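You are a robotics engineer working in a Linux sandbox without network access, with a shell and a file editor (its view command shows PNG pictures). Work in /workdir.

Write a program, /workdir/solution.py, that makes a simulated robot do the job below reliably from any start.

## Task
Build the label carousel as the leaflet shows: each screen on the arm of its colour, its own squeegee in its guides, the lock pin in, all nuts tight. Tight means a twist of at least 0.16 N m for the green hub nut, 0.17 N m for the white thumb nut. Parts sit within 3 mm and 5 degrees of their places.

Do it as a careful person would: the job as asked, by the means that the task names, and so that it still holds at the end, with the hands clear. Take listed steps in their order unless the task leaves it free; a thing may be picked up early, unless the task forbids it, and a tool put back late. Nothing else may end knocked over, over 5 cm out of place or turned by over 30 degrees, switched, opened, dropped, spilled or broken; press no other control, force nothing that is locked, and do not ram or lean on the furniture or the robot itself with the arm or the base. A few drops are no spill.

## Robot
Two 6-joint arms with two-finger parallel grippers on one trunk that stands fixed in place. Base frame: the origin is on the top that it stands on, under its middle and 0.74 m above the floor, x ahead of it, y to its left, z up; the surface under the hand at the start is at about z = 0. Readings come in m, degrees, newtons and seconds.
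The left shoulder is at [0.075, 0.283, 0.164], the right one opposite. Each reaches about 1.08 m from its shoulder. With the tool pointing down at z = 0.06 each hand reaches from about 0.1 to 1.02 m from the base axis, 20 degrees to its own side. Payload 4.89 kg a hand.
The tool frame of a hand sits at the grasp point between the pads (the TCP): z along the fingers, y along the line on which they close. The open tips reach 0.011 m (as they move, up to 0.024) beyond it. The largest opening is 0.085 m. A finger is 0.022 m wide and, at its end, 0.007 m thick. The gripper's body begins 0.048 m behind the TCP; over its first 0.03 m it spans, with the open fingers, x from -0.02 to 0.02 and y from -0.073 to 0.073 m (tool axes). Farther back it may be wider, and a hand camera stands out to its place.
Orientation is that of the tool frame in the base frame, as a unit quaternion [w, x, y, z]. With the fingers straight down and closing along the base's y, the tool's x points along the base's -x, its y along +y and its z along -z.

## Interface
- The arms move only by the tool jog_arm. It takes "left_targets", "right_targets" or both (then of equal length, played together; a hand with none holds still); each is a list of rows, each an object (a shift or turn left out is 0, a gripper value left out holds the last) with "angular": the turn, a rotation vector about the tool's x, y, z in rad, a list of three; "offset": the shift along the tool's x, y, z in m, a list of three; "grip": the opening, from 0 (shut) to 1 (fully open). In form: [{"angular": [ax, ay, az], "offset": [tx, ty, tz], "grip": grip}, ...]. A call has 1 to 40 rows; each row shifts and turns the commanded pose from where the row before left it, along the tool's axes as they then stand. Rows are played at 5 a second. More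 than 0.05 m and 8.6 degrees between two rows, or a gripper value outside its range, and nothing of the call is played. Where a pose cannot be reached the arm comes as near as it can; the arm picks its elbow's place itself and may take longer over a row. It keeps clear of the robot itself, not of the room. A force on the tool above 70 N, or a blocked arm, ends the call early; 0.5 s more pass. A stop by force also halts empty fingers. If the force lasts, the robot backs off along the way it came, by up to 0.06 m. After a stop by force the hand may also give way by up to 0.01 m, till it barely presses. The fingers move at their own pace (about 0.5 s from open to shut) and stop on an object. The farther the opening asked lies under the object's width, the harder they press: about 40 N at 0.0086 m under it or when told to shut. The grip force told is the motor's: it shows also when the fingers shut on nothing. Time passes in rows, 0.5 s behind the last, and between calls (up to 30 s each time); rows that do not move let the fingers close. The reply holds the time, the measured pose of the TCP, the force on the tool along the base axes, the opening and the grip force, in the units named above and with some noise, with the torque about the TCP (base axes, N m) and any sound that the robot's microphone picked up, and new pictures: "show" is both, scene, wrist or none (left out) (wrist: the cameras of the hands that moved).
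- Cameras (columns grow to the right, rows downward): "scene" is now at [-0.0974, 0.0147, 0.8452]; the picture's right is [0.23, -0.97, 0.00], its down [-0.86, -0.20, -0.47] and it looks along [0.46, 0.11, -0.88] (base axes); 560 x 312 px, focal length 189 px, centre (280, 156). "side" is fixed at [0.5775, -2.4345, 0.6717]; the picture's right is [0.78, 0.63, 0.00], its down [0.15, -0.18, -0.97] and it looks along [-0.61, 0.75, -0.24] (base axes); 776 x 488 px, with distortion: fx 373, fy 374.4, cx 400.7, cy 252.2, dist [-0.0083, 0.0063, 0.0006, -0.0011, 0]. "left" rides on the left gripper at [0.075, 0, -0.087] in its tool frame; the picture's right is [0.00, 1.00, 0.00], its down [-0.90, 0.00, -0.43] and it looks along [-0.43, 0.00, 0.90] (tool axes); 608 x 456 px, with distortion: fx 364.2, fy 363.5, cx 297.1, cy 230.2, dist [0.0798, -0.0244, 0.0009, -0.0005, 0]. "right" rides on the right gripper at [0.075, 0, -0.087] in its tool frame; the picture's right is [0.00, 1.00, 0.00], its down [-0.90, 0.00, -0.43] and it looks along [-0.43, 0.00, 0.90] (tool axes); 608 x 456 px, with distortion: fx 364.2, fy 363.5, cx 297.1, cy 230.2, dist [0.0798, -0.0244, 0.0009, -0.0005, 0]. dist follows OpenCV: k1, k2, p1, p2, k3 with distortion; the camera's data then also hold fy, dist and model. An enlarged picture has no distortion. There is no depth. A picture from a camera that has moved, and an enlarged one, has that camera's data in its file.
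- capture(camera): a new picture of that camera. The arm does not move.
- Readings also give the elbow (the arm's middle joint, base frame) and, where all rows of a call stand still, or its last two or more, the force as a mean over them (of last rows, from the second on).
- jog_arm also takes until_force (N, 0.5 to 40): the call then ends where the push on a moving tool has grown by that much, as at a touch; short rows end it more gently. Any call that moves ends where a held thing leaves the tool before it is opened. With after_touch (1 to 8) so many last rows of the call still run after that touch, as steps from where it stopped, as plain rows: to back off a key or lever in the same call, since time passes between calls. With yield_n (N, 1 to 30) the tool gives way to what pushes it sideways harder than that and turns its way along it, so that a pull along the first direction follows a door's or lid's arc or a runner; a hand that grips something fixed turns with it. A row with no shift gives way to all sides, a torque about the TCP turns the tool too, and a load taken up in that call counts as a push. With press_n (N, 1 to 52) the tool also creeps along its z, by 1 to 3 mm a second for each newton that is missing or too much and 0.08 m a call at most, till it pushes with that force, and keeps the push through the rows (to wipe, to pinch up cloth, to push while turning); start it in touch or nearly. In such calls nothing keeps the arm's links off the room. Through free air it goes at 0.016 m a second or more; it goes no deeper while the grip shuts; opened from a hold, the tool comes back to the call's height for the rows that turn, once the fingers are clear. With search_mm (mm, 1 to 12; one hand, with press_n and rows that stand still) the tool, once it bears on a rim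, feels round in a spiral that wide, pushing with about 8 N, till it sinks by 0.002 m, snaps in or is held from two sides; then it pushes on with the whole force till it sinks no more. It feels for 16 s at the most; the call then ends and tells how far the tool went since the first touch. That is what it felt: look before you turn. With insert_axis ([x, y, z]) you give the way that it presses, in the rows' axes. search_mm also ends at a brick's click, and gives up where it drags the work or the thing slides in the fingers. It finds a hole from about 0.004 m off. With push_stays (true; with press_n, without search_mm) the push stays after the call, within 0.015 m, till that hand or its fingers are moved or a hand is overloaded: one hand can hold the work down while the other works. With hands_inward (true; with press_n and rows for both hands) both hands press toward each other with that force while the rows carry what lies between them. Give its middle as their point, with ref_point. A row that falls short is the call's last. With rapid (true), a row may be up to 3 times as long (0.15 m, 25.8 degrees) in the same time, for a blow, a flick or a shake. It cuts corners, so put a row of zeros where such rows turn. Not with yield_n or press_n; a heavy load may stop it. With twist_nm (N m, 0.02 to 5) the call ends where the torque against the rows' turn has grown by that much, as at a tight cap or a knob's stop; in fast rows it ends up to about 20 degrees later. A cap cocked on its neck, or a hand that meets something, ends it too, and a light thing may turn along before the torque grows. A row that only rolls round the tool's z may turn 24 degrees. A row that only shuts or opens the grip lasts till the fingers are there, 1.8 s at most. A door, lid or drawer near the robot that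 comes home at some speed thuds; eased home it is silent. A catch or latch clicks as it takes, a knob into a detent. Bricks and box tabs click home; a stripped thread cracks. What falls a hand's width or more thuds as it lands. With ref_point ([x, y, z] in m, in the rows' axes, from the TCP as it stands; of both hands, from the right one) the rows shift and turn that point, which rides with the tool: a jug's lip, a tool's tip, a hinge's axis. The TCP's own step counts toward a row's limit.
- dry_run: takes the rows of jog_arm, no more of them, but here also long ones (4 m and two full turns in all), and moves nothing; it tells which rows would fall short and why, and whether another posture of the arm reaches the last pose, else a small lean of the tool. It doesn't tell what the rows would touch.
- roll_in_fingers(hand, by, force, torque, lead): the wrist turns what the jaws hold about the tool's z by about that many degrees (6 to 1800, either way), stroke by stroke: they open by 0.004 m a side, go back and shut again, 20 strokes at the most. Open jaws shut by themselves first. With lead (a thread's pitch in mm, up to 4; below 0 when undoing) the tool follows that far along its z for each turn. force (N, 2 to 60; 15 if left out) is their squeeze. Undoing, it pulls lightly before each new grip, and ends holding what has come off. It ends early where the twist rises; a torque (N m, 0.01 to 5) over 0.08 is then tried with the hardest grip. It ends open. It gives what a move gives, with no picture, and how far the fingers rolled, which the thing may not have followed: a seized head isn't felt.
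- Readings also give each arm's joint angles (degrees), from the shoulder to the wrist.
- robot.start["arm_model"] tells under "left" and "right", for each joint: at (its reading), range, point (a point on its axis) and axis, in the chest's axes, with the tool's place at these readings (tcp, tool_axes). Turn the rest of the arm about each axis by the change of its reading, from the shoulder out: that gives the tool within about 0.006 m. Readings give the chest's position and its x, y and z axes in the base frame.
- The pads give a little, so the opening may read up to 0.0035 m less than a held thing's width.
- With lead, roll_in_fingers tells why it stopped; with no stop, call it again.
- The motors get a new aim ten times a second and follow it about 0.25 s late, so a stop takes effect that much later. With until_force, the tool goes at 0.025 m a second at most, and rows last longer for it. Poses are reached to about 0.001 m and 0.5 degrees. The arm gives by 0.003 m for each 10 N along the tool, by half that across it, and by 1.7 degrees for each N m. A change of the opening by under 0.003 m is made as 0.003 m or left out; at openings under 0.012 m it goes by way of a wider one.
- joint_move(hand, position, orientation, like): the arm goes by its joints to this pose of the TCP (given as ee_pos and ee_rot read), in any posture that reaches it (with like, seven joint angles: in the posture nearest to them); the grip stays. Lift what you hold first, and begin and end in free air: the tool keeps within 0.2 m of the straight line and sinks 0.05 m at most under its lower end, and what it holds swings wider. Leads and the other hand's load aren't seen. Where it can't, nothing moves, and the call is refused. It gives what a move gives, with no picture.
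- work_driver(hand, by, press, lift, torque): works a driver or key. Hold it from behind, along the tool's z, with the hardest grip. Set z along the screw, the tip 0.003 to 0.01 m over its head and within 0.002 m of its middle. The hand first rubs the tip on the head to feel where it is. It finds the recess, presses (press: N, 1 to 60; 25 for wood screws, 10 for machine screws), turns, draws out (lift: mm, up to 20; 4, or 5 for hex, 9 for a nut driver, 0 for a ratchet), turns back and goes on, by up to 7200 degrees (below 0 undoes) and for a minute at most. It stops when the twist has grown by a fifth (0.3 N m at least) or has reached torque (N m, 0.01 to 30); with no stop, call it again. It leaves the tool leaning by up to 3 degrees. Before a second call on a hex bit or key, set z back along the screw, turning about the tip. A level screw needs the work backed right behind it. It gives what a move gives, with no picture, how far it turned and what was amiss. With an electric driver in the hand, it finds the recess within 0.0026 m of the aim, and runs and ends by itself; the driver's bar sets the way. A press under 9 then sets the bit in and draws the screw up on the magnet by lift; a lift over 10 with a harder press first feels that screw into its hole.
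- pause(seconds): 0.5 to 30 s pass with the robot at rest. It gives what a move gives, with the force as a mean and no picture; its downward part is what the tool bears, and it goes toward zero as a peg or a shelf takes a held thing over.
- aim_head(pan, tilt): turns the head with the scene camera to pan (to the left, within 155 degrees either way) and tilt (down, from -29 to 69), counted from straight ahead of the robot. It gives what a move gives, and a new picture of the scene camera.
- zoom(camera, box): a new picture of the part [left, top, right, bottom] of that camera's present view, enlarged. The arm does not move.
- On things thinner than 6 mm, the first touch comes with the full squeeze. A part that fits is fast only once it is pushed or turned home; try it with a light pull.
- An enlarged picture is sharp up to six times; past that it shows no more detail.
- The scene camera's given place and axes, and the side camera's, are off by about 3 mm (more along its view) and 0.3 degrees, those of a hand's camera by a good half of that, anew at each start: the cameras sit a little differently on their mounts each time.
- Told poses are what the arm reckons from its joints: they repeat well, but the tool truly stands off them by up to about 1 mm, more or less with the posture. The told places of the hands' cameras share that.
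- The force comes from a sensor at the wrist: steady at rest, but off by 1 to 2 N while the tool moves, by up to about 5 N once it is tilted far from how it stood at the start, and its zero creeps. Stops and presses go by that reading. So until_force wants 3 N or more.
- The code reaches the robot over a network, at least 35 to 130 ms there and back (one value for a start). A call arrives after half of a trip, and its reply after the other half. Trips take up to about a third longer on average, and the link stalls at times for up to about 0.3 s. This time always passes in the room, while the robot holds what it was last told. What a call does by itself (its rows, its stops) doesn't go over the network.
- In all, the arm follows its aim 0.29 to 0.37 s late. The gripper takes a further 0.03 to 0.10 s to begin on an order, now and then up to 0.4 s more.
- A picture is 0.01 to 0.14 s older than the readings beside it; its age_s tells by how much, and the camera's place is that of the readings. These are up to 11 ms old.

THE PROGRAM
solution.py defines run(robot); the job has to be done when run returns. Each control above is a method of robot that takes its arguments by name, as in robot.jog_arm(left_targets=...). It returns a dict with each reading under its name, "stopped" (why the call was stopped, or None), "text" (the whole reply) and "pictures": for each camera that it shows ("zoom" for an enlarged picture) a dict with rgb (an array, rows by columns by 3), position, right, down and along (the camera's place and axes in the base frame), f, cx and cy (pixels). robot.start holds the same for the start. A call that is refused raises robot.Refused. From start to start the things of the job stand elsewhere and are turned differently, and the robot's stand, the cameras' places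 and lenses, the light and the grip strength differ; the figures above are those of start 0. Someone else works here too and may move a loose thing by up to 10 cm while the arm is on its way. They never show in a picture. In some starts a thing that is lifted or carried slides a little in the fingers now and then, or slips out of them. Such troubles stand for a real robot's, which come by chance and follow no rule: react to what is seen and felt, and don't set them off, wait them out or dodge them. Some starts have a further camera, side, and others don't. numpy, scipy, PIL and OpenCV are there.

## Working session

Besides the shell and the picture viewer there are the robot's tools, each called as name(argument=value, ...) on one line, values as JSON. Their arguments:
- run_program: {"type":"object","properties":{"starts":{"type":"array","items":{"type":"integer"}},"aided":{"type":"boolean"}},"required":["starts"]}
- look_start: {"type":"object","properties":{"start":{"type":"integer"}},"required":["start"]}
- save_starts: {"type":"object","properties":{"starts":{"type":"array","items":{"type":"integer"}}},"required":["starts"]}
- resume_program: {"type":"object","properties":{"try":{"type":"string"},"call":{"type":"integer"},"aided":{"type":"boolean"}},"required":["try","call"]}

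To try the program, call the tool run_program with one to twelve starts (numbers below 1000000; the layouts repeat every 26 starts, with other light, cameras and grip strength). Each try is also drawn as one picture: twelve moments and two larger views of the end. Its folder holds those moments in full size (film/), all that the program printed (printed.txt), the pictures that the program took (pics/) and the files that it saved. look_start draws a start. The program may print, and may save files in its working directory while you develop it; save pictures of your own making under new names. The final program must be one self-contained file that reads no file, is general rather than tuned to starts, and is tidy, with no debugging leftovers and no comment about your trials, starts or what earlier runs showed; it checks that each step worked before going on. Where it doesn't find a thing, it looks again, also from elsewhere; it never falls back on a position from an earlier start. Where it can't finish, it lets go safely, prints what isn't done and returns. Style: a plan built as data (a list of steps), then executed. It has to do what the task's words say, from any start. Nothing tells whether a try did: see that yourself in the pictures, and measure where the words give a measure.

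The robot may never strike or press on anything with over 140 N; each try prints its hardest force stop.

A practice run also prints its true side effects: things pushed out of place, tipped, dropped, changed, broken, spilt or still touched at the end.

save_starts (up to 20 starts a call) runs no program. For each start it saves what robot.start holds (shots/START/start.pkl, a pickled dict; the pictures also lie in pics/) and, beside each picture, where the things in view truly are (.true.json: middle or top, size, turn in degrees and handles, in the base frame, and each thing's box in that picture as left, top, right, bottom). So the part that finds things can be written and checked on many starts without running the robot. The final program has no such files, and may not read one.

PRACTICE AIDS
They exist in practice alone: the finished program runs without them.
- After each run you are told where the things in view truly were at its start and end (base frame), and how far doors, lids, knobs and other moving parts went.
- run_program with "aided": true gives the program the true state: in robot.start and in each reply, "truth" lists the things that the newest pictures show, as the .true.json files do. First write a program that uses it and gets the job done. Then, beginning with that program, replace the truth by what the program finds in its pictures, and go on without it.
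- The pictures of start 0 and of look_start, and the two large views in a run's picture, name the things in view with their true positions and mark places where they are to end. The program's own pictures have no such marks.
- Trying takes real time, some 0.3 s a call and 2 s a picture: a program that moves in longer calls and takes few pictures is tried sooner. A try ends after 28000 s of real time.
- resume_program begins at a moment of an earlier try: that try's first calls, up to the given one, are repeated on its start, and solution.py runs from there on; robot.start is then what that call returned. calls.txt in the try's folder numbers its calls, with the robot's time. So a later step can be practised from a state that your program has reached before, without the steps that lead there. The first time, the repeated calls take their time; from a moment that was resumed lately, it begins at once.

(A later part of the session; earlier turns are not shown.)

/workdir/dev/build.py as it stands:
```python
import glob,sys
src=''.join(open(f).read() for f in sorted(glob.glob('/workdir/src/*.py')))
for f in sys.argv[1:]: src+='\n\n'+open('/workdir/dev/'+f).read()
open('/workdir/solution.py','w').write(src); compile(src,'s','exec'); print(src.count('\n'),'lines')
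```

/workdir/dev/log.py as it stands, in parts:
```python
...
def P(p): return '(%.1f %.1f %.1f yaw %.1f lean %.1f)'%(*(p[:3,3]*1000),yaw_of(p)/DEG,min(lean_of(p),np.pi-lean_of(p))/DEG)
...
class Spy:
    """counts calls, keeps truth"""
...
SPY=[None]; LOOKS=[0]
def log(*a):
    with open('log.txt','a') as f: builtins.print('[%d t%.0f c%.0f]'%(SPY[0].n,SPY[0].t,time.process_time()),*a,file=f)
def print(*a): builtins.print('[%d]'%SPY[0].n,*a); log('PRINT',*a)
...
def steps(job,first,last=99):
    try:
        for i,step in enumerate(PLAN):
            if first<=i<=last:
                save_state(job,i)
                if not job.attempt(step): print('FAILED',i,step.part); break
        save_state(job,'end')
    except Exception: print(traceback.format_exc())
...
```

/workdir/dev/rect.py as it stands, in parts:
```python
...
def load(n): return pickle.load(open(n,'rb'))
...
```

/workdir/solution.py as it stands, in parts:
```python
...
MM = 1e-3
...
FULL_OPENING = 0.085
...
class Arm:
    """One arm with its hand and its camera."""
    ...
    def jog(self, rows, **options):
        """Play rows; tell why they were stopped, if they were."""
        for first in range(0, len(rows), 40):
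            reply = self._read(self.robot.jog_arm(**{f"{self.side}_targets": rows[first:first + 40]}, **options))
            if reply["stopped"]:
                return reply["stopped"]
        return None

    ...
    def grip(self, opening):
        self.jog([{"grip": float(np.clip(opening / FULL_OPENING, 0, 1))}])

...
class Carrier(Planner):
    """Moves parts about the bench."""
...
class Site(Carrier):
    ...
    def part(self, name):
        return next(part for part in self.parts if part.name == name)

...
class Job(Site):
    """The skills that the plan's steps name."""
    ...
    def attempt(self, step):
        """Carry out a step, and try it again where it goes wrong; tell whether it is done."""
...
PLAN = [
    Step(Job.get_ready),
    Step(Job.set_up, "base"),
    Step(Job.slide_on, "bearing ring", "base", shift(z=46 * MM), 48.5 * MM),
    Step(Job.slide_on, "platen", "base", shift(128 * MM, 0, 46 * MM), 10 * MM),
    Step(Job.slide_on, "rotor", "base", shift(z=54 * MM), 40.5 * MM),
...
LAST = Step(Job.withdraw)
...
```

```bash
cd /workdir && sed -n 250,600p src/70_job.py; cat src/90_plan.py
```

```text
            raise Trouble(f"the {host.name} is not where it was")
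        if host.shape not in SCREENS:  # these have play of their own
            self.follow(host, found.pose)
        host.pose = found.pose

    def line_up(self, arm, step):
        """Hover over the seat, measure the host and the load, and tell the tool's pose when the part is home."""
        part, host, goal = arm.load, self.part(step.host), self.place_for(arm, self.goals(step), self.things())
        arm.offers = 0 if goal is None else arm.offers - 1
        if goal is None:
            raise Trouble(f"the {part.name} cannot be mounted as it is held")
        spin = inverse(raised(self.target(step), step.short)) @ goal
        hover = raised(self.target(step) @ spin @ inverse(arm.load_pose), step.entry + HOVER)
        seat = apply(goal, part.shape.middle * [0.4, 1, 0])
        outlook, views = self.outlook(arm, hover, host, seat), []
        self.travel(arm, outlook)
        self.check_hold(arm)
        if apart(outlook, hover) > MM:
            views.append(arm.look(around(seat, 0.06)))
            views[0].blockers.append((part.shape, arm.pose @ arm.load_pose))
            arm.glide(hover)
            self.check_hold(arm)
        views.append(arm.look(np.vstack([around(seat, 0.03), apply(arm.pose @ arm.load_pose, part.shape.surround)])))
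        if not self.measure_load(arm, views[-1]):
            arm.offers = 0
            raise Trouble(f"the {part.name} has slid too far in the fingers")
        self.measure_host(host, views, seat)
        home = self.target(step) @ spin @ inverse(arm.load_pose)
        arm.settle(raised(home, step.entry + 3 * MM))
        return home

    def lower(self, arm, home, aim, enough):
        """Lower the load toward a height over home; where it catches higher than enough, let it find its way."""
        for coaxing in ({"yield_n": 2}, {"search_mm": 3}, {"yield_n": 2}, None):
            arm.feel(raised(arm.pose, home[2, 3] + aim - arm.pose[2, 3]), 3 * MM, 5)
            self.note("lower", arm, home)
            self.check_hold(arm)
            if arm.pose[2, 3] - home[2, 3] < enough:
                return
            if coaxing:
                arm.press(8, [{}] * 3, **coaxing)
        arm.glide(raised(arm.pose, ABOVE), 10 * MM)
        raise Trouble(f"the {arm.load.name} does not go down")

    def choose(self, part, options, poses):
        """The best arm and grasp for a part on the carousel at one of some poses, and the tool's pose for that."""
        choices = self.usable(options, poses, self.things(part))
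        if not choices:
            raise Trouble(f"the {part.name} cannot be reached")
        _, arm, grasp, pose = min(choices, key=lambda choice: choice[0] + 0.5 * self.parked(choice[1]))
        return arm, grasp, pose @ grasp.tool

    def push_home(self, part, step):
        """Press a part into its seat with the tips of the shut fingers; tell which arm did it."""
        tips = Grasp(shift(z=part.shape.high[2] + tip_reach(0)) @ POINTING_DOWN, 0)
        seated = raised(level(part.pose), step.seat[2, 3] - part.pose[2, 3])
        arm, _, tool = self.choose(part, [tips], [seated @ spin for spin in turns(0)])
        self.spread(arm, 0)
        self.travel(arm, raised(tool, 18 * MM))
        arm.feel(tool, 3 * MM, 5)
        for force in (15, 30, 40, 50):
            arm.press(force, [{}] * 6)
            self.note("lower", arm, tool)
            if arm.pose[2, 3] - tool[2, 3] < 0.6 * MM and force > 15:
                break
        arm.glide(raised(tool, ABOVE))
        arm.grip(40 * MM)
        return arm

    def free_turn(self, arm, opening):
        """By what angles the empty hand can turn about its axis from where it stands, back and on."""
        angles = np.arange(-35, 36) * 10 * DEG
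        postures = arm.joints - np.outer(angles, np.eye(6)[5]) * arm.chain.mirror[1]
        room = self.space(arm, [], opening).clearance(postures)
        blocked = (room < min(0.0, room[35]) - MM) | (np.abs(postures[:, 5]) > 168 * DEG)
        return angles[blocked & (angles < 0)].max() + 10 * DEG, angles[blocked & (angles > 0)].min() - 10 * DEG

    def run_down(self, arm, seat, pitch):
        """Turn the held nut nearly down its stud, in long strokes of the wrist; the fingers end open round it."""
        opening, askew = arm.grasp.width + 2 * GAP, untwist(arm.load_pose @ arm.grasp.tool)
        nut, height = arm.load, (arm.pose @ arm.load_pose - seat)[2, 3]
        arm.load, askew = None, norm(askew[:2]) > 1.5 * MM or norm(askew[3:5]) > 2.5 * DEG
        for stroke in range(STROKES):
            wanted = 0.0 if askew and stroke == 0 else (height - LOOSE) / pitch * 2 * np.pi
            angle = np.clip(wanted, 0, self.free_turn(arm, opening)[1])
            stopped = arm.spin(angle, pitch, twist_nm=0.12)
            self.note("spin", angle / DEG, stopped, arm.moment, arm.force)
            height -= pitch * angle / (2 * np.pi)
            arm.grip(opening)
            over = shift(*seat[:3, 3] + (height + arm.grasp.tool[2, 3]) * UP)
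            if lean_of(arm.pose @ POINTING_DOWN) > DEG:
                arm.glide(over @ turn("z", yaw_of(arm.pose) + np.pi) @ POINTING_DOWN, 5 * MM)
            back, on = self.free_turn(arm, opening)
            done = stopped or height < LOOSE + 0.1 * pitch or stroke == STROKES - 1
            arm.spin((back + on) / 2 if done else back)
            arm.glide(over @ turn("z", yaw_of(arm.pose) + np.pi) @ POINTING_DOWN)
            if done:
                return
            arm.grip(arm.grasp.width - 6 * MM)
            if not arm.holds():
                arm.grip(arm.opening + 2 * GAP)
                arm.glide(raised(arm.pose, ABOVE), 20 * MM)
                self.lose(nut, "is not on its stud")

    def tighten(self, arm, pitch, torque):
        """Roll the nut between the open fingers until it resists with the torque, and rise; tell whether it did."""
        stops = (arm.roll(720, lead=pitch / MM, torque=torque)["stopped"] or "" for _ in range(4))
        tight = any("torque asked" in stop for stop in stops)
        arm.glide(raised(arm.pose, ABOVE), 20 * MM)
        return tight

    def unscrew(self, way, pitch):
        """Take a nut off its stud again."""
        self.seize(way)
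        arm, width = way.arm, way.grasp.width
        for _ in range(3):
            arm.roll(-1800, lead=-pitch / MM, torque=0.5)
            if arm.opening < width + 2 * MM:  # the fingers stay shut on what has come off
                arm.grip(width - 10 * MM)
                arm.glide(raised(arm.pose, ABOVE), 15 * MM)
                return self.check_hold(arm)
        self.let_go(arm)
        raise Trouble(f"the {way.part.name} does not come off its stud")

    def confirm(self, arm, part, step):
        """Look at a part that has been let go, and count it as mounted if it is in its place."""
        target, others, body, seen = self.target(step), self.things(part), part.shape.solids[0].centre, False
        part.pose = supposed = raised(part.pose, target[2, 3] - part.pose[2, 3])
        elsewhere = self.overlook(round_about(part, yaw_of(arm.pose)), part.outline)
        for view in itertools.chain([arm.look(part.outline)], itertools.islice(elsewhere, 2)):
            found = best_fit([view], part.shape, supposed, PLACED, others=others)
            self.note("placed", found, part, view, target)
            if found.score > 0.6 and found.count > 20:
                seen, part.pose, off = True, found.pose, apply(found.pose, body) - apply(target, body)
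                if norm(off[:2]) < 4.5 * MM and abs(off[2]) < 3 * MM and lean_of(found.pose) < 6.5 * DEG:
                    part.pose, part.step = raised(found.pose, -off[2]), step
                    return
        if not seen:
            self.lose(part, "is not on the carousel")
        raise Trouble(f"the {part.name} does not sit in its place")

    # ---- taking the play out of the carousel

    def bearing(self, *parts):
        """Look from above how some parts lie, and tell how the rotor is turned, which the thumb nuts show."""
        nuts, base = [part for part in self.parts if part.name == "thumb nut"], self.part("base").pose
        above = [level(base) @ turn("z", heading * DEG) @ aimed([0.23 * distance, 0, 0.08], distance, 0, 20 * DEG)
                 for distance in (0.45, 0.35) for heading in (45, -45, 135, -135, 0, 90, -90, 180)]
        for view in self.overlook(above, np.vstack([part.outline for part in (*parts, *nuts)])):
            seen = []
            for part in parts:
                found = best_fit([view], part.shape, part.pose, others=self.things(part))
                if convincing(view, part.shape, found, self.things(part), expected=True):
                    part.pose = found.pose
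                    seen.append(part)
            for nut in nuts:
                found = best_fit([view], RIM, nut.pose, others=self.things(nut))
                if found.score > 0.55 and found.share > 0.4:
                    nut.pose = found.pose
                    seen.append(nut)
            if set(parts) <= set(seen) and len(seen) >= len(parts) + 3:
                seats, places = np.transpose([(complex(*nut.step.seat[:2, 3]), complex(*nut.pose[:2, 3]))
                                              for nut in seen[len(parts):]])
                return np.angle(np.vdot(seats - seats.mean(), places))
        raise Trouble(f"the {parts[0].name} is not to be seen")

    def skew(self, screen):
        """By what angle a screen is off its arm."""
        rotor = self.bearing(screen)
        return wrap(yaw_of(screen.pose) - yaw_of(screen.step.seat) - rotor)

    def straddle(self, part, options, poses):
        """Bring open fingers round a part on the carousel; tell the arm and its grasp."""
        arm, grasp, tool = self.choose(part, options, poses)
        self.spread(arm, grasp.width + 2 * GAP)
        self.travel(arm, raised(tool, 45 * MM))
        found = best_fit([arm.look(part.outline)], part.shape, part.pose, others=self.things(part))
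        if found.score > 0.6:
            tool, part.pose = slid(part.pose, found.pose) @ tool, found.pose
        arm.glide(raised(tool, 25 * MM))
        if arm.feel(tool, 5 * MM, 5):
            arm.glide(raised(tool, ABOVE), 20 * MM)
            raise Trouble(f"the fingers do not get round the {part.name}")
        return arm, grasp

    def straddle_nut(self, nut):
        options = list(filter(upright_grasp, grasps(nut.shape, nut.rest)))
        return self.straddle(nut, options, alike(level(nut.pose), nut.rest))

    def ease(self, nut):
        arm, grasp = self.straddle_nut(nut)
        self.eased.add(nut)
        back, on = self.free_turn(arm, arm.opening)
        ahead = np.clip(back + EASING, 0, on)
        arm.spin(ahead)
        arm.grip(grasp.width - 10 * MM)
        arm.spin(max(back - ahead, -EASING), nut.step.thread[0])
        arm.grip(grasp.width + 2 * GAP)
        arm.glide(raised(arm.pose, ABOVE), 20 * MM)

    def swing(self, screen, angle, pivot):
        """Take a screen by a side wall, and turn it about the point of its arm that lies so far out."""
        poses = [raised(screen.pose, 2 * MM) @ shift(x) for x in (-0.01, 0, 0.012)]
        arm, grasp = self.straddle(screen, wall_grasps(screen), poses)
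        arm.grip(grasp.width - 6 * MM)
        motion = screen.pose @ shift(pivot) @ turn("z", angle) @ shift(-pivot) @ inverse(screen.pose)
        arm.feel(motion @ arm.pose, MM, 12)
        screen.pose = motion @ screen.pose
        arm.grip(grasp.width + 2 * GAP)
        arm.glide(raised(arm.pose, ABOVE), 20 * MM)

    # ---- the skills

    def get_ready(self, step):
        """Find the way about the room, check both cameras and look for the base."""
        self.arms[1].rein(True)  # its shoulder might meet the base's spindle
        if self.room is None:
            self.find_room()
        for arm in self.arms:
            if arm.mount is None:
                self.calibrate(arm)
        self.find_leaflet()
        self.survey(0.44, ["base"])
        self.arms[1].rein(False)

    def set_up(self, step):
        """Leave the base where it stands or, if the carousel cannot be built there, slide it a little."""
        self.next_site = None
        self.empty_hands(self.ghosts())
        self.search(step)
        base = self.part("base")
        base.step = step
        if self.hardship(level(base.pose)) == np.inf:
            self.drag(base, self.better_site(base))
            if self.hardship(level(base.pose)) == np.inf:
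                raise Trouble("there is not yet room round the base")

    def slide_on(self, step):
        arm = self.fetch(step)
        part, home = arm.load, self.line_up(arm, step)
        self.lower(arm, home, step.short or -2 * MM, step.short + 1.8 * MM)
        self.let_go(arm)
        self.confirm(arm, part, step)

    def lock(self, step):
        """Put the pin through the rotor, draw the rotor round by it until it is over the tube, and press it in."""
        self.check_seat(step)
        started = any(lean_of(pin.pose) < 15 * DEG for pin in self.astray(step))
        if not started or self.failures % 3 == 0:
            arm, rotor, base = self.fetch(step), self.part("rotor"), self.part("base")
            pin, home = arm.load, self.line_up(arm, step)
            self.lower(arm, home, 12 * MM, 14 * MM)
            swing = level(rotor.pose) @ turn("z", yaw_of(base.pose) - yaw_of(rotor.pose)) @ inverse(level(rotor.pose))
            arm.glide(shift(*(swing @ home - home)[:3, 3]) @ arm.pose, MM)
            rotor.pose = swing @ rotor.pose
            self.lower(arm, home, step.short, 8.3 * MM)
            self.let_go(arm)
            pin.pose[:2, 3] = self.target(step)[:2, 3]
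        pin = self.astray(step)[0]
        self.confirm(self.push_home(pin, step), pin, step)

    def screw_on(self, step):
        """Start a nut on its stud, run it down and tighten it."""
        arm, (pitch, torque) = self.fetch(step), step.thread
        nut, home = arm.load, self.line_up(arm, step)
        self.lower(arm, home, step.entry - 7 * MM, step.entry - 3.5 * MM)
        nut.pose = seat = self.target(step)
        self.run_down(arm, seat, pitch)
        tight = self.tighten(arm, pitch, torque)
        self.confirm(arm, nut, step)
        if not tight:
            nut.step = None
            raise Trouble(f"the {nut.name} does not become tight")
        host = self.part(step.host)
        host.pose = seat @ inverse(step.seat) @ host.step.seat  # the nut has drawn it level

    def review(self, step):
        """A part that merely lies in its seat may have been shaken out: look at it and, if need be, put it back."""
        for earlier in self.remaining():
            if earlier.part == step.host:
                return earlier.skill(self, earlier)
        part = self.part(step.host)
        earlier, part.step = part.step, None
        self.confirm(min(self.arms, key=self.parked), part, earlier)

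    def straighten(self, step):
        """A screen has play on its dowels: if its nut has dragged it round, ease that, swing it back and tighten."""
        screen = self.part(step.host)
        nut = next(part for part in self.mounted() if part.step.host == step.host)
        for _ in range(4 if self.failures < 3 else 0):
            skew = self.skew(screen)
            if abs(skew) < (0.6 if nut in self.eased else 1.1) * DEG:
                break
            if nut in self.eased:
                self.swing(screen, -1.2 * skew, 50 * MM)
            else:
                self.ease(nut)
        if nut in self.eased:
            if not self.tighten(self.straddle_nut(nut)[0], *nut.step.thread):
                raise Trouble(f"the {nut.name} does not become tight")
            self.eased.remove(nut)

    def centre(self, step):
        """The rotor has play on the lock pin: swing it, by a screen, until it stands in line with the base."""
        screens = [self.part(f"{colour} screen") for colour in COLOURS]
        screen = min(screens, key=lambda screen: min(
            (way[0] for way in self.usable(wall_grasps(screen), [screen.pose], self.things(screen))), default=np.inf))
        for _ in range(3 if self.failures < 3 else 0):
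            rotor = self.bearing(screen, self.part("base"))
            angle = wrap(yaw_of(self.part("base").pose) - rotor)
            self.note("centre", angle / DEG)
            if abs(angle) < 0.5 * DEG:
                break
            self.swing(screen, np.clip(angle, -PLAY, PLAY), 0.0)

    def withdraw(self, step):
        """Leave nothing in the hands, and take both arms away."""
        self.empty_hands([])
        for arm in sorted(self.arms, key=self.parked):
            self.park(arm)

    def attempt(self, step):
        """Carry out a step, and try it again where it goes wrong; tell whether it is done."""
        for self.failures in range(TRIES):
            try:
                step.skill(self, step)
                return True
            except (Trouble, self.arms[0].robot.Refused) as trouble:
                print(f"{describe(step)}: {trouble}")
        return False

    def note(self, *a):
        pass
# ---------------------------------------------------------------- the plan

# The skill, the part, the part that it goes on, its seat in the base's frame, how far above the seat
# it first meets something, how far above the seat it is let go, and a nut's pitch and twist.
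Step = namedtuple("Step", "skill part host seat entry short thread", defaults=(None, None, np.eye(4), 0.0, 0.0, None))


def on_arm(colour, x, z):
    return turn("z", COLOURS.index(colour) * np.pi / 2) @ shift(x * MM, 0, z * MM)


PLAN = [
    Step(Job.get_ready),
    Step(Job.set_up, "base"),
    Step(Job.slide_on, "bearing ring", "base", shift(z=46 * MM), 48.5 * MM),
    Step(Job.slide_on, "platen", "base", shift(128 * MM, 0, 46 * MM), 10 * MM),
    Step(Job.slide_on, "rotor", "base", shift(z=54 * MM), 40.5 * MM),
    Step(Job.slide_on, "collar", "rotor", shift(z=74 * MM), 20.5 * MM),
    Step(Job.lock, "lock pin", "rotor", shift(LOCK * MM, LOCK * MM, 62 * MM), 19 * MM, 6 * MM),
    Step(Job.screw_on, "hub nut", "rotor", shift(z=82.5 * MM), 12 * MM, thread=(1.25 * MM, 0.24)),
    Step(Job.review, host="platen"),
    *(Step(Job.slide_on, f"{colour} screen", "rotor", on_arm(colour, 0, 62), 26 * MM) for colour in COLOURS),
    *(Step(Job.screw_on, "thumb nut", f"{colour} screen", on_arm(colour, 60, 78), 10 * MM, thread=(MM, 0.25))
      for colour in COLOURS),
    *(Step(Job.straighten, host=f"{colour} screen") for colour in COLOURS),
    *(Step(Job.slide_on, f"{colour} squeegee", f"{colour} screen", on_arm(colour, 160.5, 64), 26 * MM, MM)
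      for colour in COLOURS),
    Step(Job.centre),
]
LAST = Step(Job.withdraw)
TRIES = 12


def describe(step):
    words = [step.skill.__name__.replace("_", " "), step.part, step.host and f"({step.host})"]
    return " ".join(filter(None, words))


def run(robot):
    job = Job(robot, PLAN)
    undone = list(itertools.dropwhile(job.attempt, PLAN))
    if not job.attempt(LAST):
        undone.append(LAST)
    print("Not done: " + "; ".join(map(describe, undone)) if undone else "The carousel is built.")
```

```bash
cd /workdir && cat src/40_hands.py; cat dev/log.py
```

```text
# ---------------------------------------------------------------- driving an arm

STRIDE, SWING = 0.04, 7.5 * DEG  # the most that the tool moves and turns in a row


def line(start, goal, stride=STRIDE):
    """Poses, a row apart, on the straight way from start to goal."""
    way, rotation = goal[:3, 3] - start[:3, 3], untwist(inverse(start) @ goal)[3:]
    count = int(max(norm(way) / stride, norm(rotation) / (SWING * min(1.0, stride / (10 * MM))))) + 1
    return [shift(*t * way) @ start @ twist(np.r_[0, 0, 0, t * rotation]) for t in np.arange(1, count + 1) / count]


class Arm:
    """One arm with its hand and its camera."""

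    def __init__(self, robot, side):
        self.robot, self.side = robot, side
        self.chain = Chain(robot.start["arm_model"][side], robot.start["chest position"])
        self.blank = View(robot.start["pictures"][side])
        self.mount = None  # the camera's true pose in its told one, once that is measured
        self.load, self.load_pose = None, None  # the part in the hand, and its pose in the tool's frame
        self.grasp, self.offers = None, 0  # how the load was taken; how often it may still be brought to its seat
        self._read(robot.start)

    def _read(self, reply):
        w, x, y, z = reply[f"{self.side}_ee_rot"]
        self.pose = shift(*reply[f"{self.side}_ee_pos"])
        self.pose[:3, :3] = Rotation.from_quat([x, y, z, w]).as_matrix()
        self.joints = np.delete(reply[f"{self.side}_joint angles"], 2) * DEG
        self.opening = min(reply[f"{self.side}_opening"], FULL_OPENING)
        self.force, self.moment = (np.array(reply[f"{self.side}_{name}"]) for name in ("ft_force", "moment"))
        return reply

    def rein(self, tight):
        """Keep the shoulder from swinging further outward over the bench, or let it do so again."""
        held = max(self.chain.low[0], min(self.joints[0], 0) - 3 * DEG)
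        self.chain.low[0] = held if tight else -self.chain.high[0]

    def jog(self, rows, **options):
        """Play rows; tell why they were stopped, if they were."""
        for first in range(0, len(rows), 40):
            reply = self._read(self.robot.jog_arm(**{f"{self.side}_targets": rows[first:first + 40]}, **options))
            if reply["stopped"]:
                return reply["stopped"]
        return None

    def rows(self, poses):
        steps = [untwist(inverse(a) @ b).tolist() for a, b in zip([self.pose, *poses], poses)]
        return [{"offset": step[:3], "angular": step[3:]} for step in steps]

    def follow(self, poses, **options):
        """Move through poses and come to rest."""
        return self.jog(self.rows(poses) + [{}, {}], **options)

    def accepts(self, poses):
        """Ask the robot whether it can follow poses, and remember where it cannot."""
        poses = poses[::-(len(poses) // 40 + 1)][::-1]
        try:
            text = self.robot.dry_run(**{f"{self.side}_targets": self.rows(poses)})["text"]
        except self.robot.Refused:  # too long a way to be asked about
            return True
        short = re.search(r"fall short: row (\d+(, \d+)*)", text)
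        if short:
            self.chain.refused += [*self.chain.solve([poses[int(row) - 1] for row in short[1].split(", ")[:6]])]
        return not short

    def reach(self, poses, **options):
        """Follow poses through free air, and make sure of having arrived."""
        stopped = self.follow(poses, **options)
        if not stopped and 3 * MM < norm(self.pose[:3, 3] - poses[-1][:3, 3]) < 20 * MM:  # it had been bearing a load
            stopped = self.follow(line(self.pose, poses[-1]))
        miss = untwist(inverse(self.pose) @ poses[-1])
        if stopped or norm(miss[:3]) > 6 * MM or norm(miss[3:]) > 3 * DEG:
            self.chain.refused += [] if stopped else [*self.chain.solve(poses[-1])]
            raise Trouble(f"the {self.side} arm did not get where it was sent ({stopped or 'out of reach'})")

    def glide(self, goal, stride=STRIDE):
        self.reach(line(self.pose, goal, stride))

    def settle(self, goal, stride=15 * MM):
        """Glide to a pose and make up for what is left over."""
        self.glide(goal, stride)
        if norm(self.pose[:3, 3] - goal[:3, 3]) > 0.45 * MM:
            self.glide(goal)

    def feel(self, goal, stride, force):
        """Go toward a pose until something pushes back; tell whether it did."""
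        if not self.accepts(line(self.pose, goal, 3 * stride)):
            self.offers = 0
            raise Trouble(f"the {self.side} arm would meet the robot")
        return self.follow(line(self.pose, goal, stride), until_force=force) is not None

    def press(self, force, rows, **options):
        """Push straight down while rows are played."""
        self.jog(rows, press_n=force, insert_axis=(-UP @ self.pose[:3, :3]).tolist(), **options)

    def grip(self, opening):
        self.jog([{"grip": float(np.clip(opening / FULL_OPENING, 0, 1))}])

    def holds(self):
        """Whether the fingers stand as wide as the grasp is."""
        return -4 * MM < self.opening - self.grasp.width < 2 * MM

    def spin(self, angle, pitch=0.0, **options):
        """Turn the hand about its axis, along a thread of the given pitch."""
        count = int(abs(angle) / (23 * DEG)) + 1
        row = {"angular": [0, 0, angle / count], "offset": [0, 0, pitch * angle / count / (2 * np.pi)]}
        return self.jog([row] * count + [{}], **options)

    def roll(self, angle, **options):
        return self._read(self.robot.roll_in_fingers(hand=self.side, by=angle, **options))

    def sweep(self, postures):
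        """Tool poses, a row apart, along straight moves of the joints; they pause at each corner."""
        poses = []
        for a, b in zip(postures, postures[1:]):
            tools = self.chain.forward(np.linspace(a, b, 400))[1]
            changes = np.diff(tools[:, :3], axis=0)
            shifts, turns = norm(changes[..., 3]), norm(norm(changes[..., :3]))
            progress = np.cumsum(np.maximum(shifts / STRIDE, turns / np.sqrt(2) / SWING))
            marks = np.linspace(0, progress[-1], int(progress[-1]) + 2)[1:-1]
            poses += [*tools[np.searchsorted(progress, marks)], tools[-1], tools[-1]]
        return poses

    def foresee(self, pose):
        """A view without a picture, as the camera would have it with the tool at this pose."""
        view = copy(self.blank)
        view.pose, view.blockers = pose @ CAMERA, [(finger_shape(self.opening), pose)]
        if self.load:
            view.blockers.append((self.load.shape, pose @ self.load_pose))
        return view

    def look(self, points=None):
        """A picture from the hand's camera: all of it, or enlarged round the given points."""
        size = self.blank.size
        low, high = np.zeros(2), size
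        if points is not None:
            pixels = self.foresee(self.pose).project(points)[0]
            low, high = np.clip(pixels.min(0) - 12, 0, size), np.clip(pixels.max(0) + 12, 0, size)
            span = size * max(((high - low) / size).max(), 1 / 5)
            low = np.clip((low + high - span) / 2, 0, size - span)
            high = low + span
        reply = self.robot.zoom(camera=self.side, box=[int(edge) for edge in (*low, *high)])
        view = View(reply["pictures"]["zoom"], np.eye(4) if self.mount is None else self.mount)
        view.blockers = [(finger_shape(self.opening), self.pose)]
        return view


import pickle,time,traceback,builtins
np.set_printoptions(precision=2,suppress=True,linewidth=220)
def P(p): return '(%.1f %.1f %.1f yaw %.1f lean %.1f)'%(*(p[:3,3]*1000),yaw_of(p)/DEG,min(lean_of(p),np.pi-lean_of(p))/DEG)
def six(p): return untwist(p)*[1e3,1e3,1e3,57.3,57.3,57.3]
class Spy:
    """counts calls, keeps truth"""
    def __init__(s,robot): s._r=robot; s.start=robot.start; s.n=0; s.truth={}; s.Refused=robot.Refused; s.last=None; s.t=0; s.cap=(1500,3400)
    def __getattr__(s,name):
        f=getattr(s._r,name)
        def g(**k):
            if s.n>s.cap[0] or s.t>s.cap[1]: raise SystemExit('dev cap')
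            r=f(**k); s.n+=1; s.last=r; s.t=r.get('t',s.t)
            for t in r.get('truth',[]) or []:
                if 'centre' in t: s.truth[t['name']]=t
            if name!='zoom':
                x=' | '.join(l for l in r['text'].splitlines() if not l.startswith(('left_','right_','chest','t:','head','Played','played','left joints allow','right joints allow')))
                if r.get('stopped') and 'as much as was asked' in r['stopped']: x='touch'
                if x: log('     >',name,{a:b for a,b in k.items() if 'targets' not in a and 'axis' not in a},x[:400])
            return r
        return g
SPY=[None]; LOOKS=[0]
def log(*a):
    with open('log.txt','a') as f: builtins.print('[%d t%.0f c%.0f]'%(SPY[0].n,SPY[0].t,time.process_time()),*a,file=f)
def print(*a): builtins.print('[%d]'%SPY[0].n,*a); log('PRINT',*a)
_look=Arm.look
def look(self,points=None):
    v=_look(self,points); v.n=SPY[0].n
    p=dict(SPY[0].last['pictures']['zoom']); p['rgb']=cv2.imencode('.jpg',p['rgb'][...,::-1],[1,97,cv2.IMWRITE_JPEG_SAMPLING_FACTOR,cv2.IMWRITE_JPEG_SAMPLING_FACTOR_444])[1]
    pickle.dump(dict(p=p,mount=self.mount,tool=self.pose,opening=self.opening,side=self.side,truth=SPY[0].last.get('truth'),load=self.load and (self.load.name,self.load_pose)),open('v%03d.pkl'%v.n,'wb'))
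    return v
Arm.look=look
def overlay(name,view,shape,pose,others=()):
    im=np.ascontiguousarray(view.rgb[...,::-1]); m=match_edges(view,shape,pose,MM,others)
    if m:
        for Q,w in zip(view.project(m.points)[0],inliers(m,max(0.8*MM,2*m.pixel))):
            cv2.circle(im,tuple(int(round(c*16)) for c in Q),16,(0,255,0) if w>0.4 else (0,0,255),-1,cv2.LINE_AA,4)
    cv2.imwrite('o%03d_%s.jpg'%(view.n,name.replace(' ','_')),im)
def note(self,what,*a):
    if what=='way':
        w=a[0]; log('WAY',w.part.name,w.arm.side,'cost %.2f'%w.cost,'pick',P(w.start@w.grasp.tool),'place',P(w.goal@w.grasp.tool))
    elif what=='held':
        f,arm,v=a; c=arm.pose@shift(z=0.015); log('  held score %.2f n %.0f'%(f.score,f.count),'change in tool',six(inverse(c)@f.pose@inverse(arm.pose@arm.load_pose)@c),'opening %.1f'%(arm.opening*1e3)); overlay('held',v,arm.load.shape,f.pose)
    elif what=='host':
        f,host,vs=a; log('  host',host.name,'score %.2f n %.0f'%(f.score,f.count),P(f.pose),'change',six(inverse(host.pose)@f.pose),len(vs),'views')
        for v in vs: overlay('host',v,host.shape,f.pose,self.things(host))
    elif what=='lower':
        arm,home=a; log('  lower off',(arm.pose[:3,3]-home[:3,3])*1e3,'F',arm.force,'M',arm.moment,'open %.1f'%(arm.opening*1e3))
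    elif what=='placed':
        f,part,v,tg=a; log('  placed',part.name,'score %.2f n %.0f'%(f.score,f.count),P(f.pose),'target',P(tg)); overlay('placed',v,part.shape,f.pose,self.things(part))
    elif what=='round':
        f,part,vs=a; log('  round',part.name,'score %.2f share %.2f'%(f.score,f.share),part.middle*1e3,part.pose[2,:3],'borne',self.borne(part,self.things()),[v.n for v in vs])
    elif what=='home': pickle.dump((a[0],[(x.load and self.parts.index(x.load),x.load_pose,x.grasp) for x in self.arms]),open('home.pkl','wb')); save_state(self,'home')
    else: log(what,*a)
Job.note=note
_conv=convincing
def convincing(view,shape,found,others=(),expected=False):
    ok=_conv(view,shape,found,others,expected); name=[k for k in KINDS if KINDS[k].shape is shape][0]
    log('  check',name,P(found.pose),'score %.2f n %.0f col %.2f'%(found.score,found.count,colour_error(view,shape,found.pose,others)),'OK' if ok else 'no')
    overlay(name,view,shape,found.pose,others); return ok
_skew=Job.skew
def skew(self,s):
    a=_skew(self,s); log('SKEW',s.name,'%.2f'%(a/DEG)); return a
Job.skew=skew
_cal=calibrate
def calibrate(views,shape,pose):
    m,f=_cal(views,shape,pose); log('mount',six(m),'rack',P(f.pose),'score %.2f'%f.score,len(views)); return m,f
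def save_state(job,tag):
    pickle.dump(dict(v=2,room=job.room,parts=[(p.name,p.pose,None,p.step and [s is p.step for s in PLAN].index(True)) for p in job.parts],mounts=[a.mount for a in job.arms],leaflets=job.leaflets),open('state_%s.pkl'%tag,'wb')); log('STATE',tag)
def load_state(job,f):
    s=pickle.load(open(f,'rb')); job.room=s['room']; job.leaflets=s.get('leaflets',[LEAFLET_STAND])
    old='v' not in s; job.parts=[Part(n,p,None if k is None else next(s for s in PLAN[k+(old and k>=8):] if s.part==n)) for n,p,r,k in s['parts']]
    for a,m in zip(job.arms,s['mounts']): a.mount=m
def resumed(robot,start,state=None,call=0):
    """job from a resumed moment"""
    s0=pickle.load(open('/workdir/shots/%d/start.pkl'%(start%26),'rb')); s=dict(robot.start)
    s['arm_model']=s0['arm_model']; s['pictures']=s0['pictures']; s.setdefault('chest position',s0['chest position'])
    robot=SPY[0]=Spy(robot); robot.start=s; robot.n=call
    if 'left_ee_pos' not in s: s.update({k:v for k,v in robot.pause(seconds=0.5).items() if k!='pictures'})
    job=Job(robot,PLAN)
    if state: load_state(job,'/workdir/runs/'+state)
    return robot,job
def show(arm,what=''): log(what,P(arm.pose),'open %.1f'%(arm.opening*1e3),'F',arm.force,'M',np.round(arm.moment,3).tolist(),'q6 %.0f'%(arm.joints[5]/DEG))
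def steps(job,first,last=99):
    try:
        for i,step in enumerate(PLAN):
            if first<=i<=last:
                save_state(job,i)
                if not job.attempt(step): print('FAILED',i,step.part); break
        save_state(job,'end')
    except Exception: print(traceback.format_exc())
def holding(job,run):
    home,loads=pickle.load(open('/workdir/runs/%s/home.pkl'%run,'rb'))
    for a,(k,p,w) in zip(job.arms,loads):
        if k is not None: a.load,a.load_pose,a.grasp=job.parts[k],p,w; return a,home
```

```bash
cd /workdir && cat > dev/inj2.py <<'EOF'
# practice only: let parts go on the way, to exercise the recovery
RNG=np.random.default_rng(int(time.time()*1000)%100000); DROPS=Counter()
CHANCE=dict(ring=0.15,platen=0.1,rotor=0.1,collar=0.2,pin=0.15,nut=0.25,screen=0.4,squeegee=0.0)
_take=Carrier.take
def take(self,way):
    name=way.part.name; way.arm.doom=None
    if DROPS[name]<1 and sum(DROPS.values())<3 and RNG.random()<CHANCE[name.split()[-1]]: way.arm.doom=int(RNG.integers(3,18))
    _take(self,way)
Carrier.take=take
_follow=Arm.follow
def follow(self,poses,**k):
    if self.load and getattr(self,'doom',None) is not None:
        if len(poses)<self.doom: self.doom-=len(poses)
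        else:
            rows=self.rows(poses[:self.doom+1]); rows[max(0,len(rows)-2)]['grip']=float(min(1,(self.grasp.width+12*MM)/FULL_OPENING)); self.doom=None
            self.jog(rows+[{},{}]); DROPS[self.load.name]+=1; log('INJECT',self.load.name,P(self.pose@self.load_pose))
            self.grip(self.grasp.width-10*MM); return 'injected drop'
    return _follow(self,poses,**k)
Arm.follow=follow
def run(robot):
    robot=SPY[0]=Spy(robot)
    job=Job(robot,PLAN); steps(job,0,12); job.attempt(LAST); log('END')
EOF
cp -r src /tmp/src_16; python dev/build.py log.py inj2.py && python -c "
import ast;ast.parse(open('solution.py').read());import solution;print('ok')"
```

```text
2759 lines
ok
```

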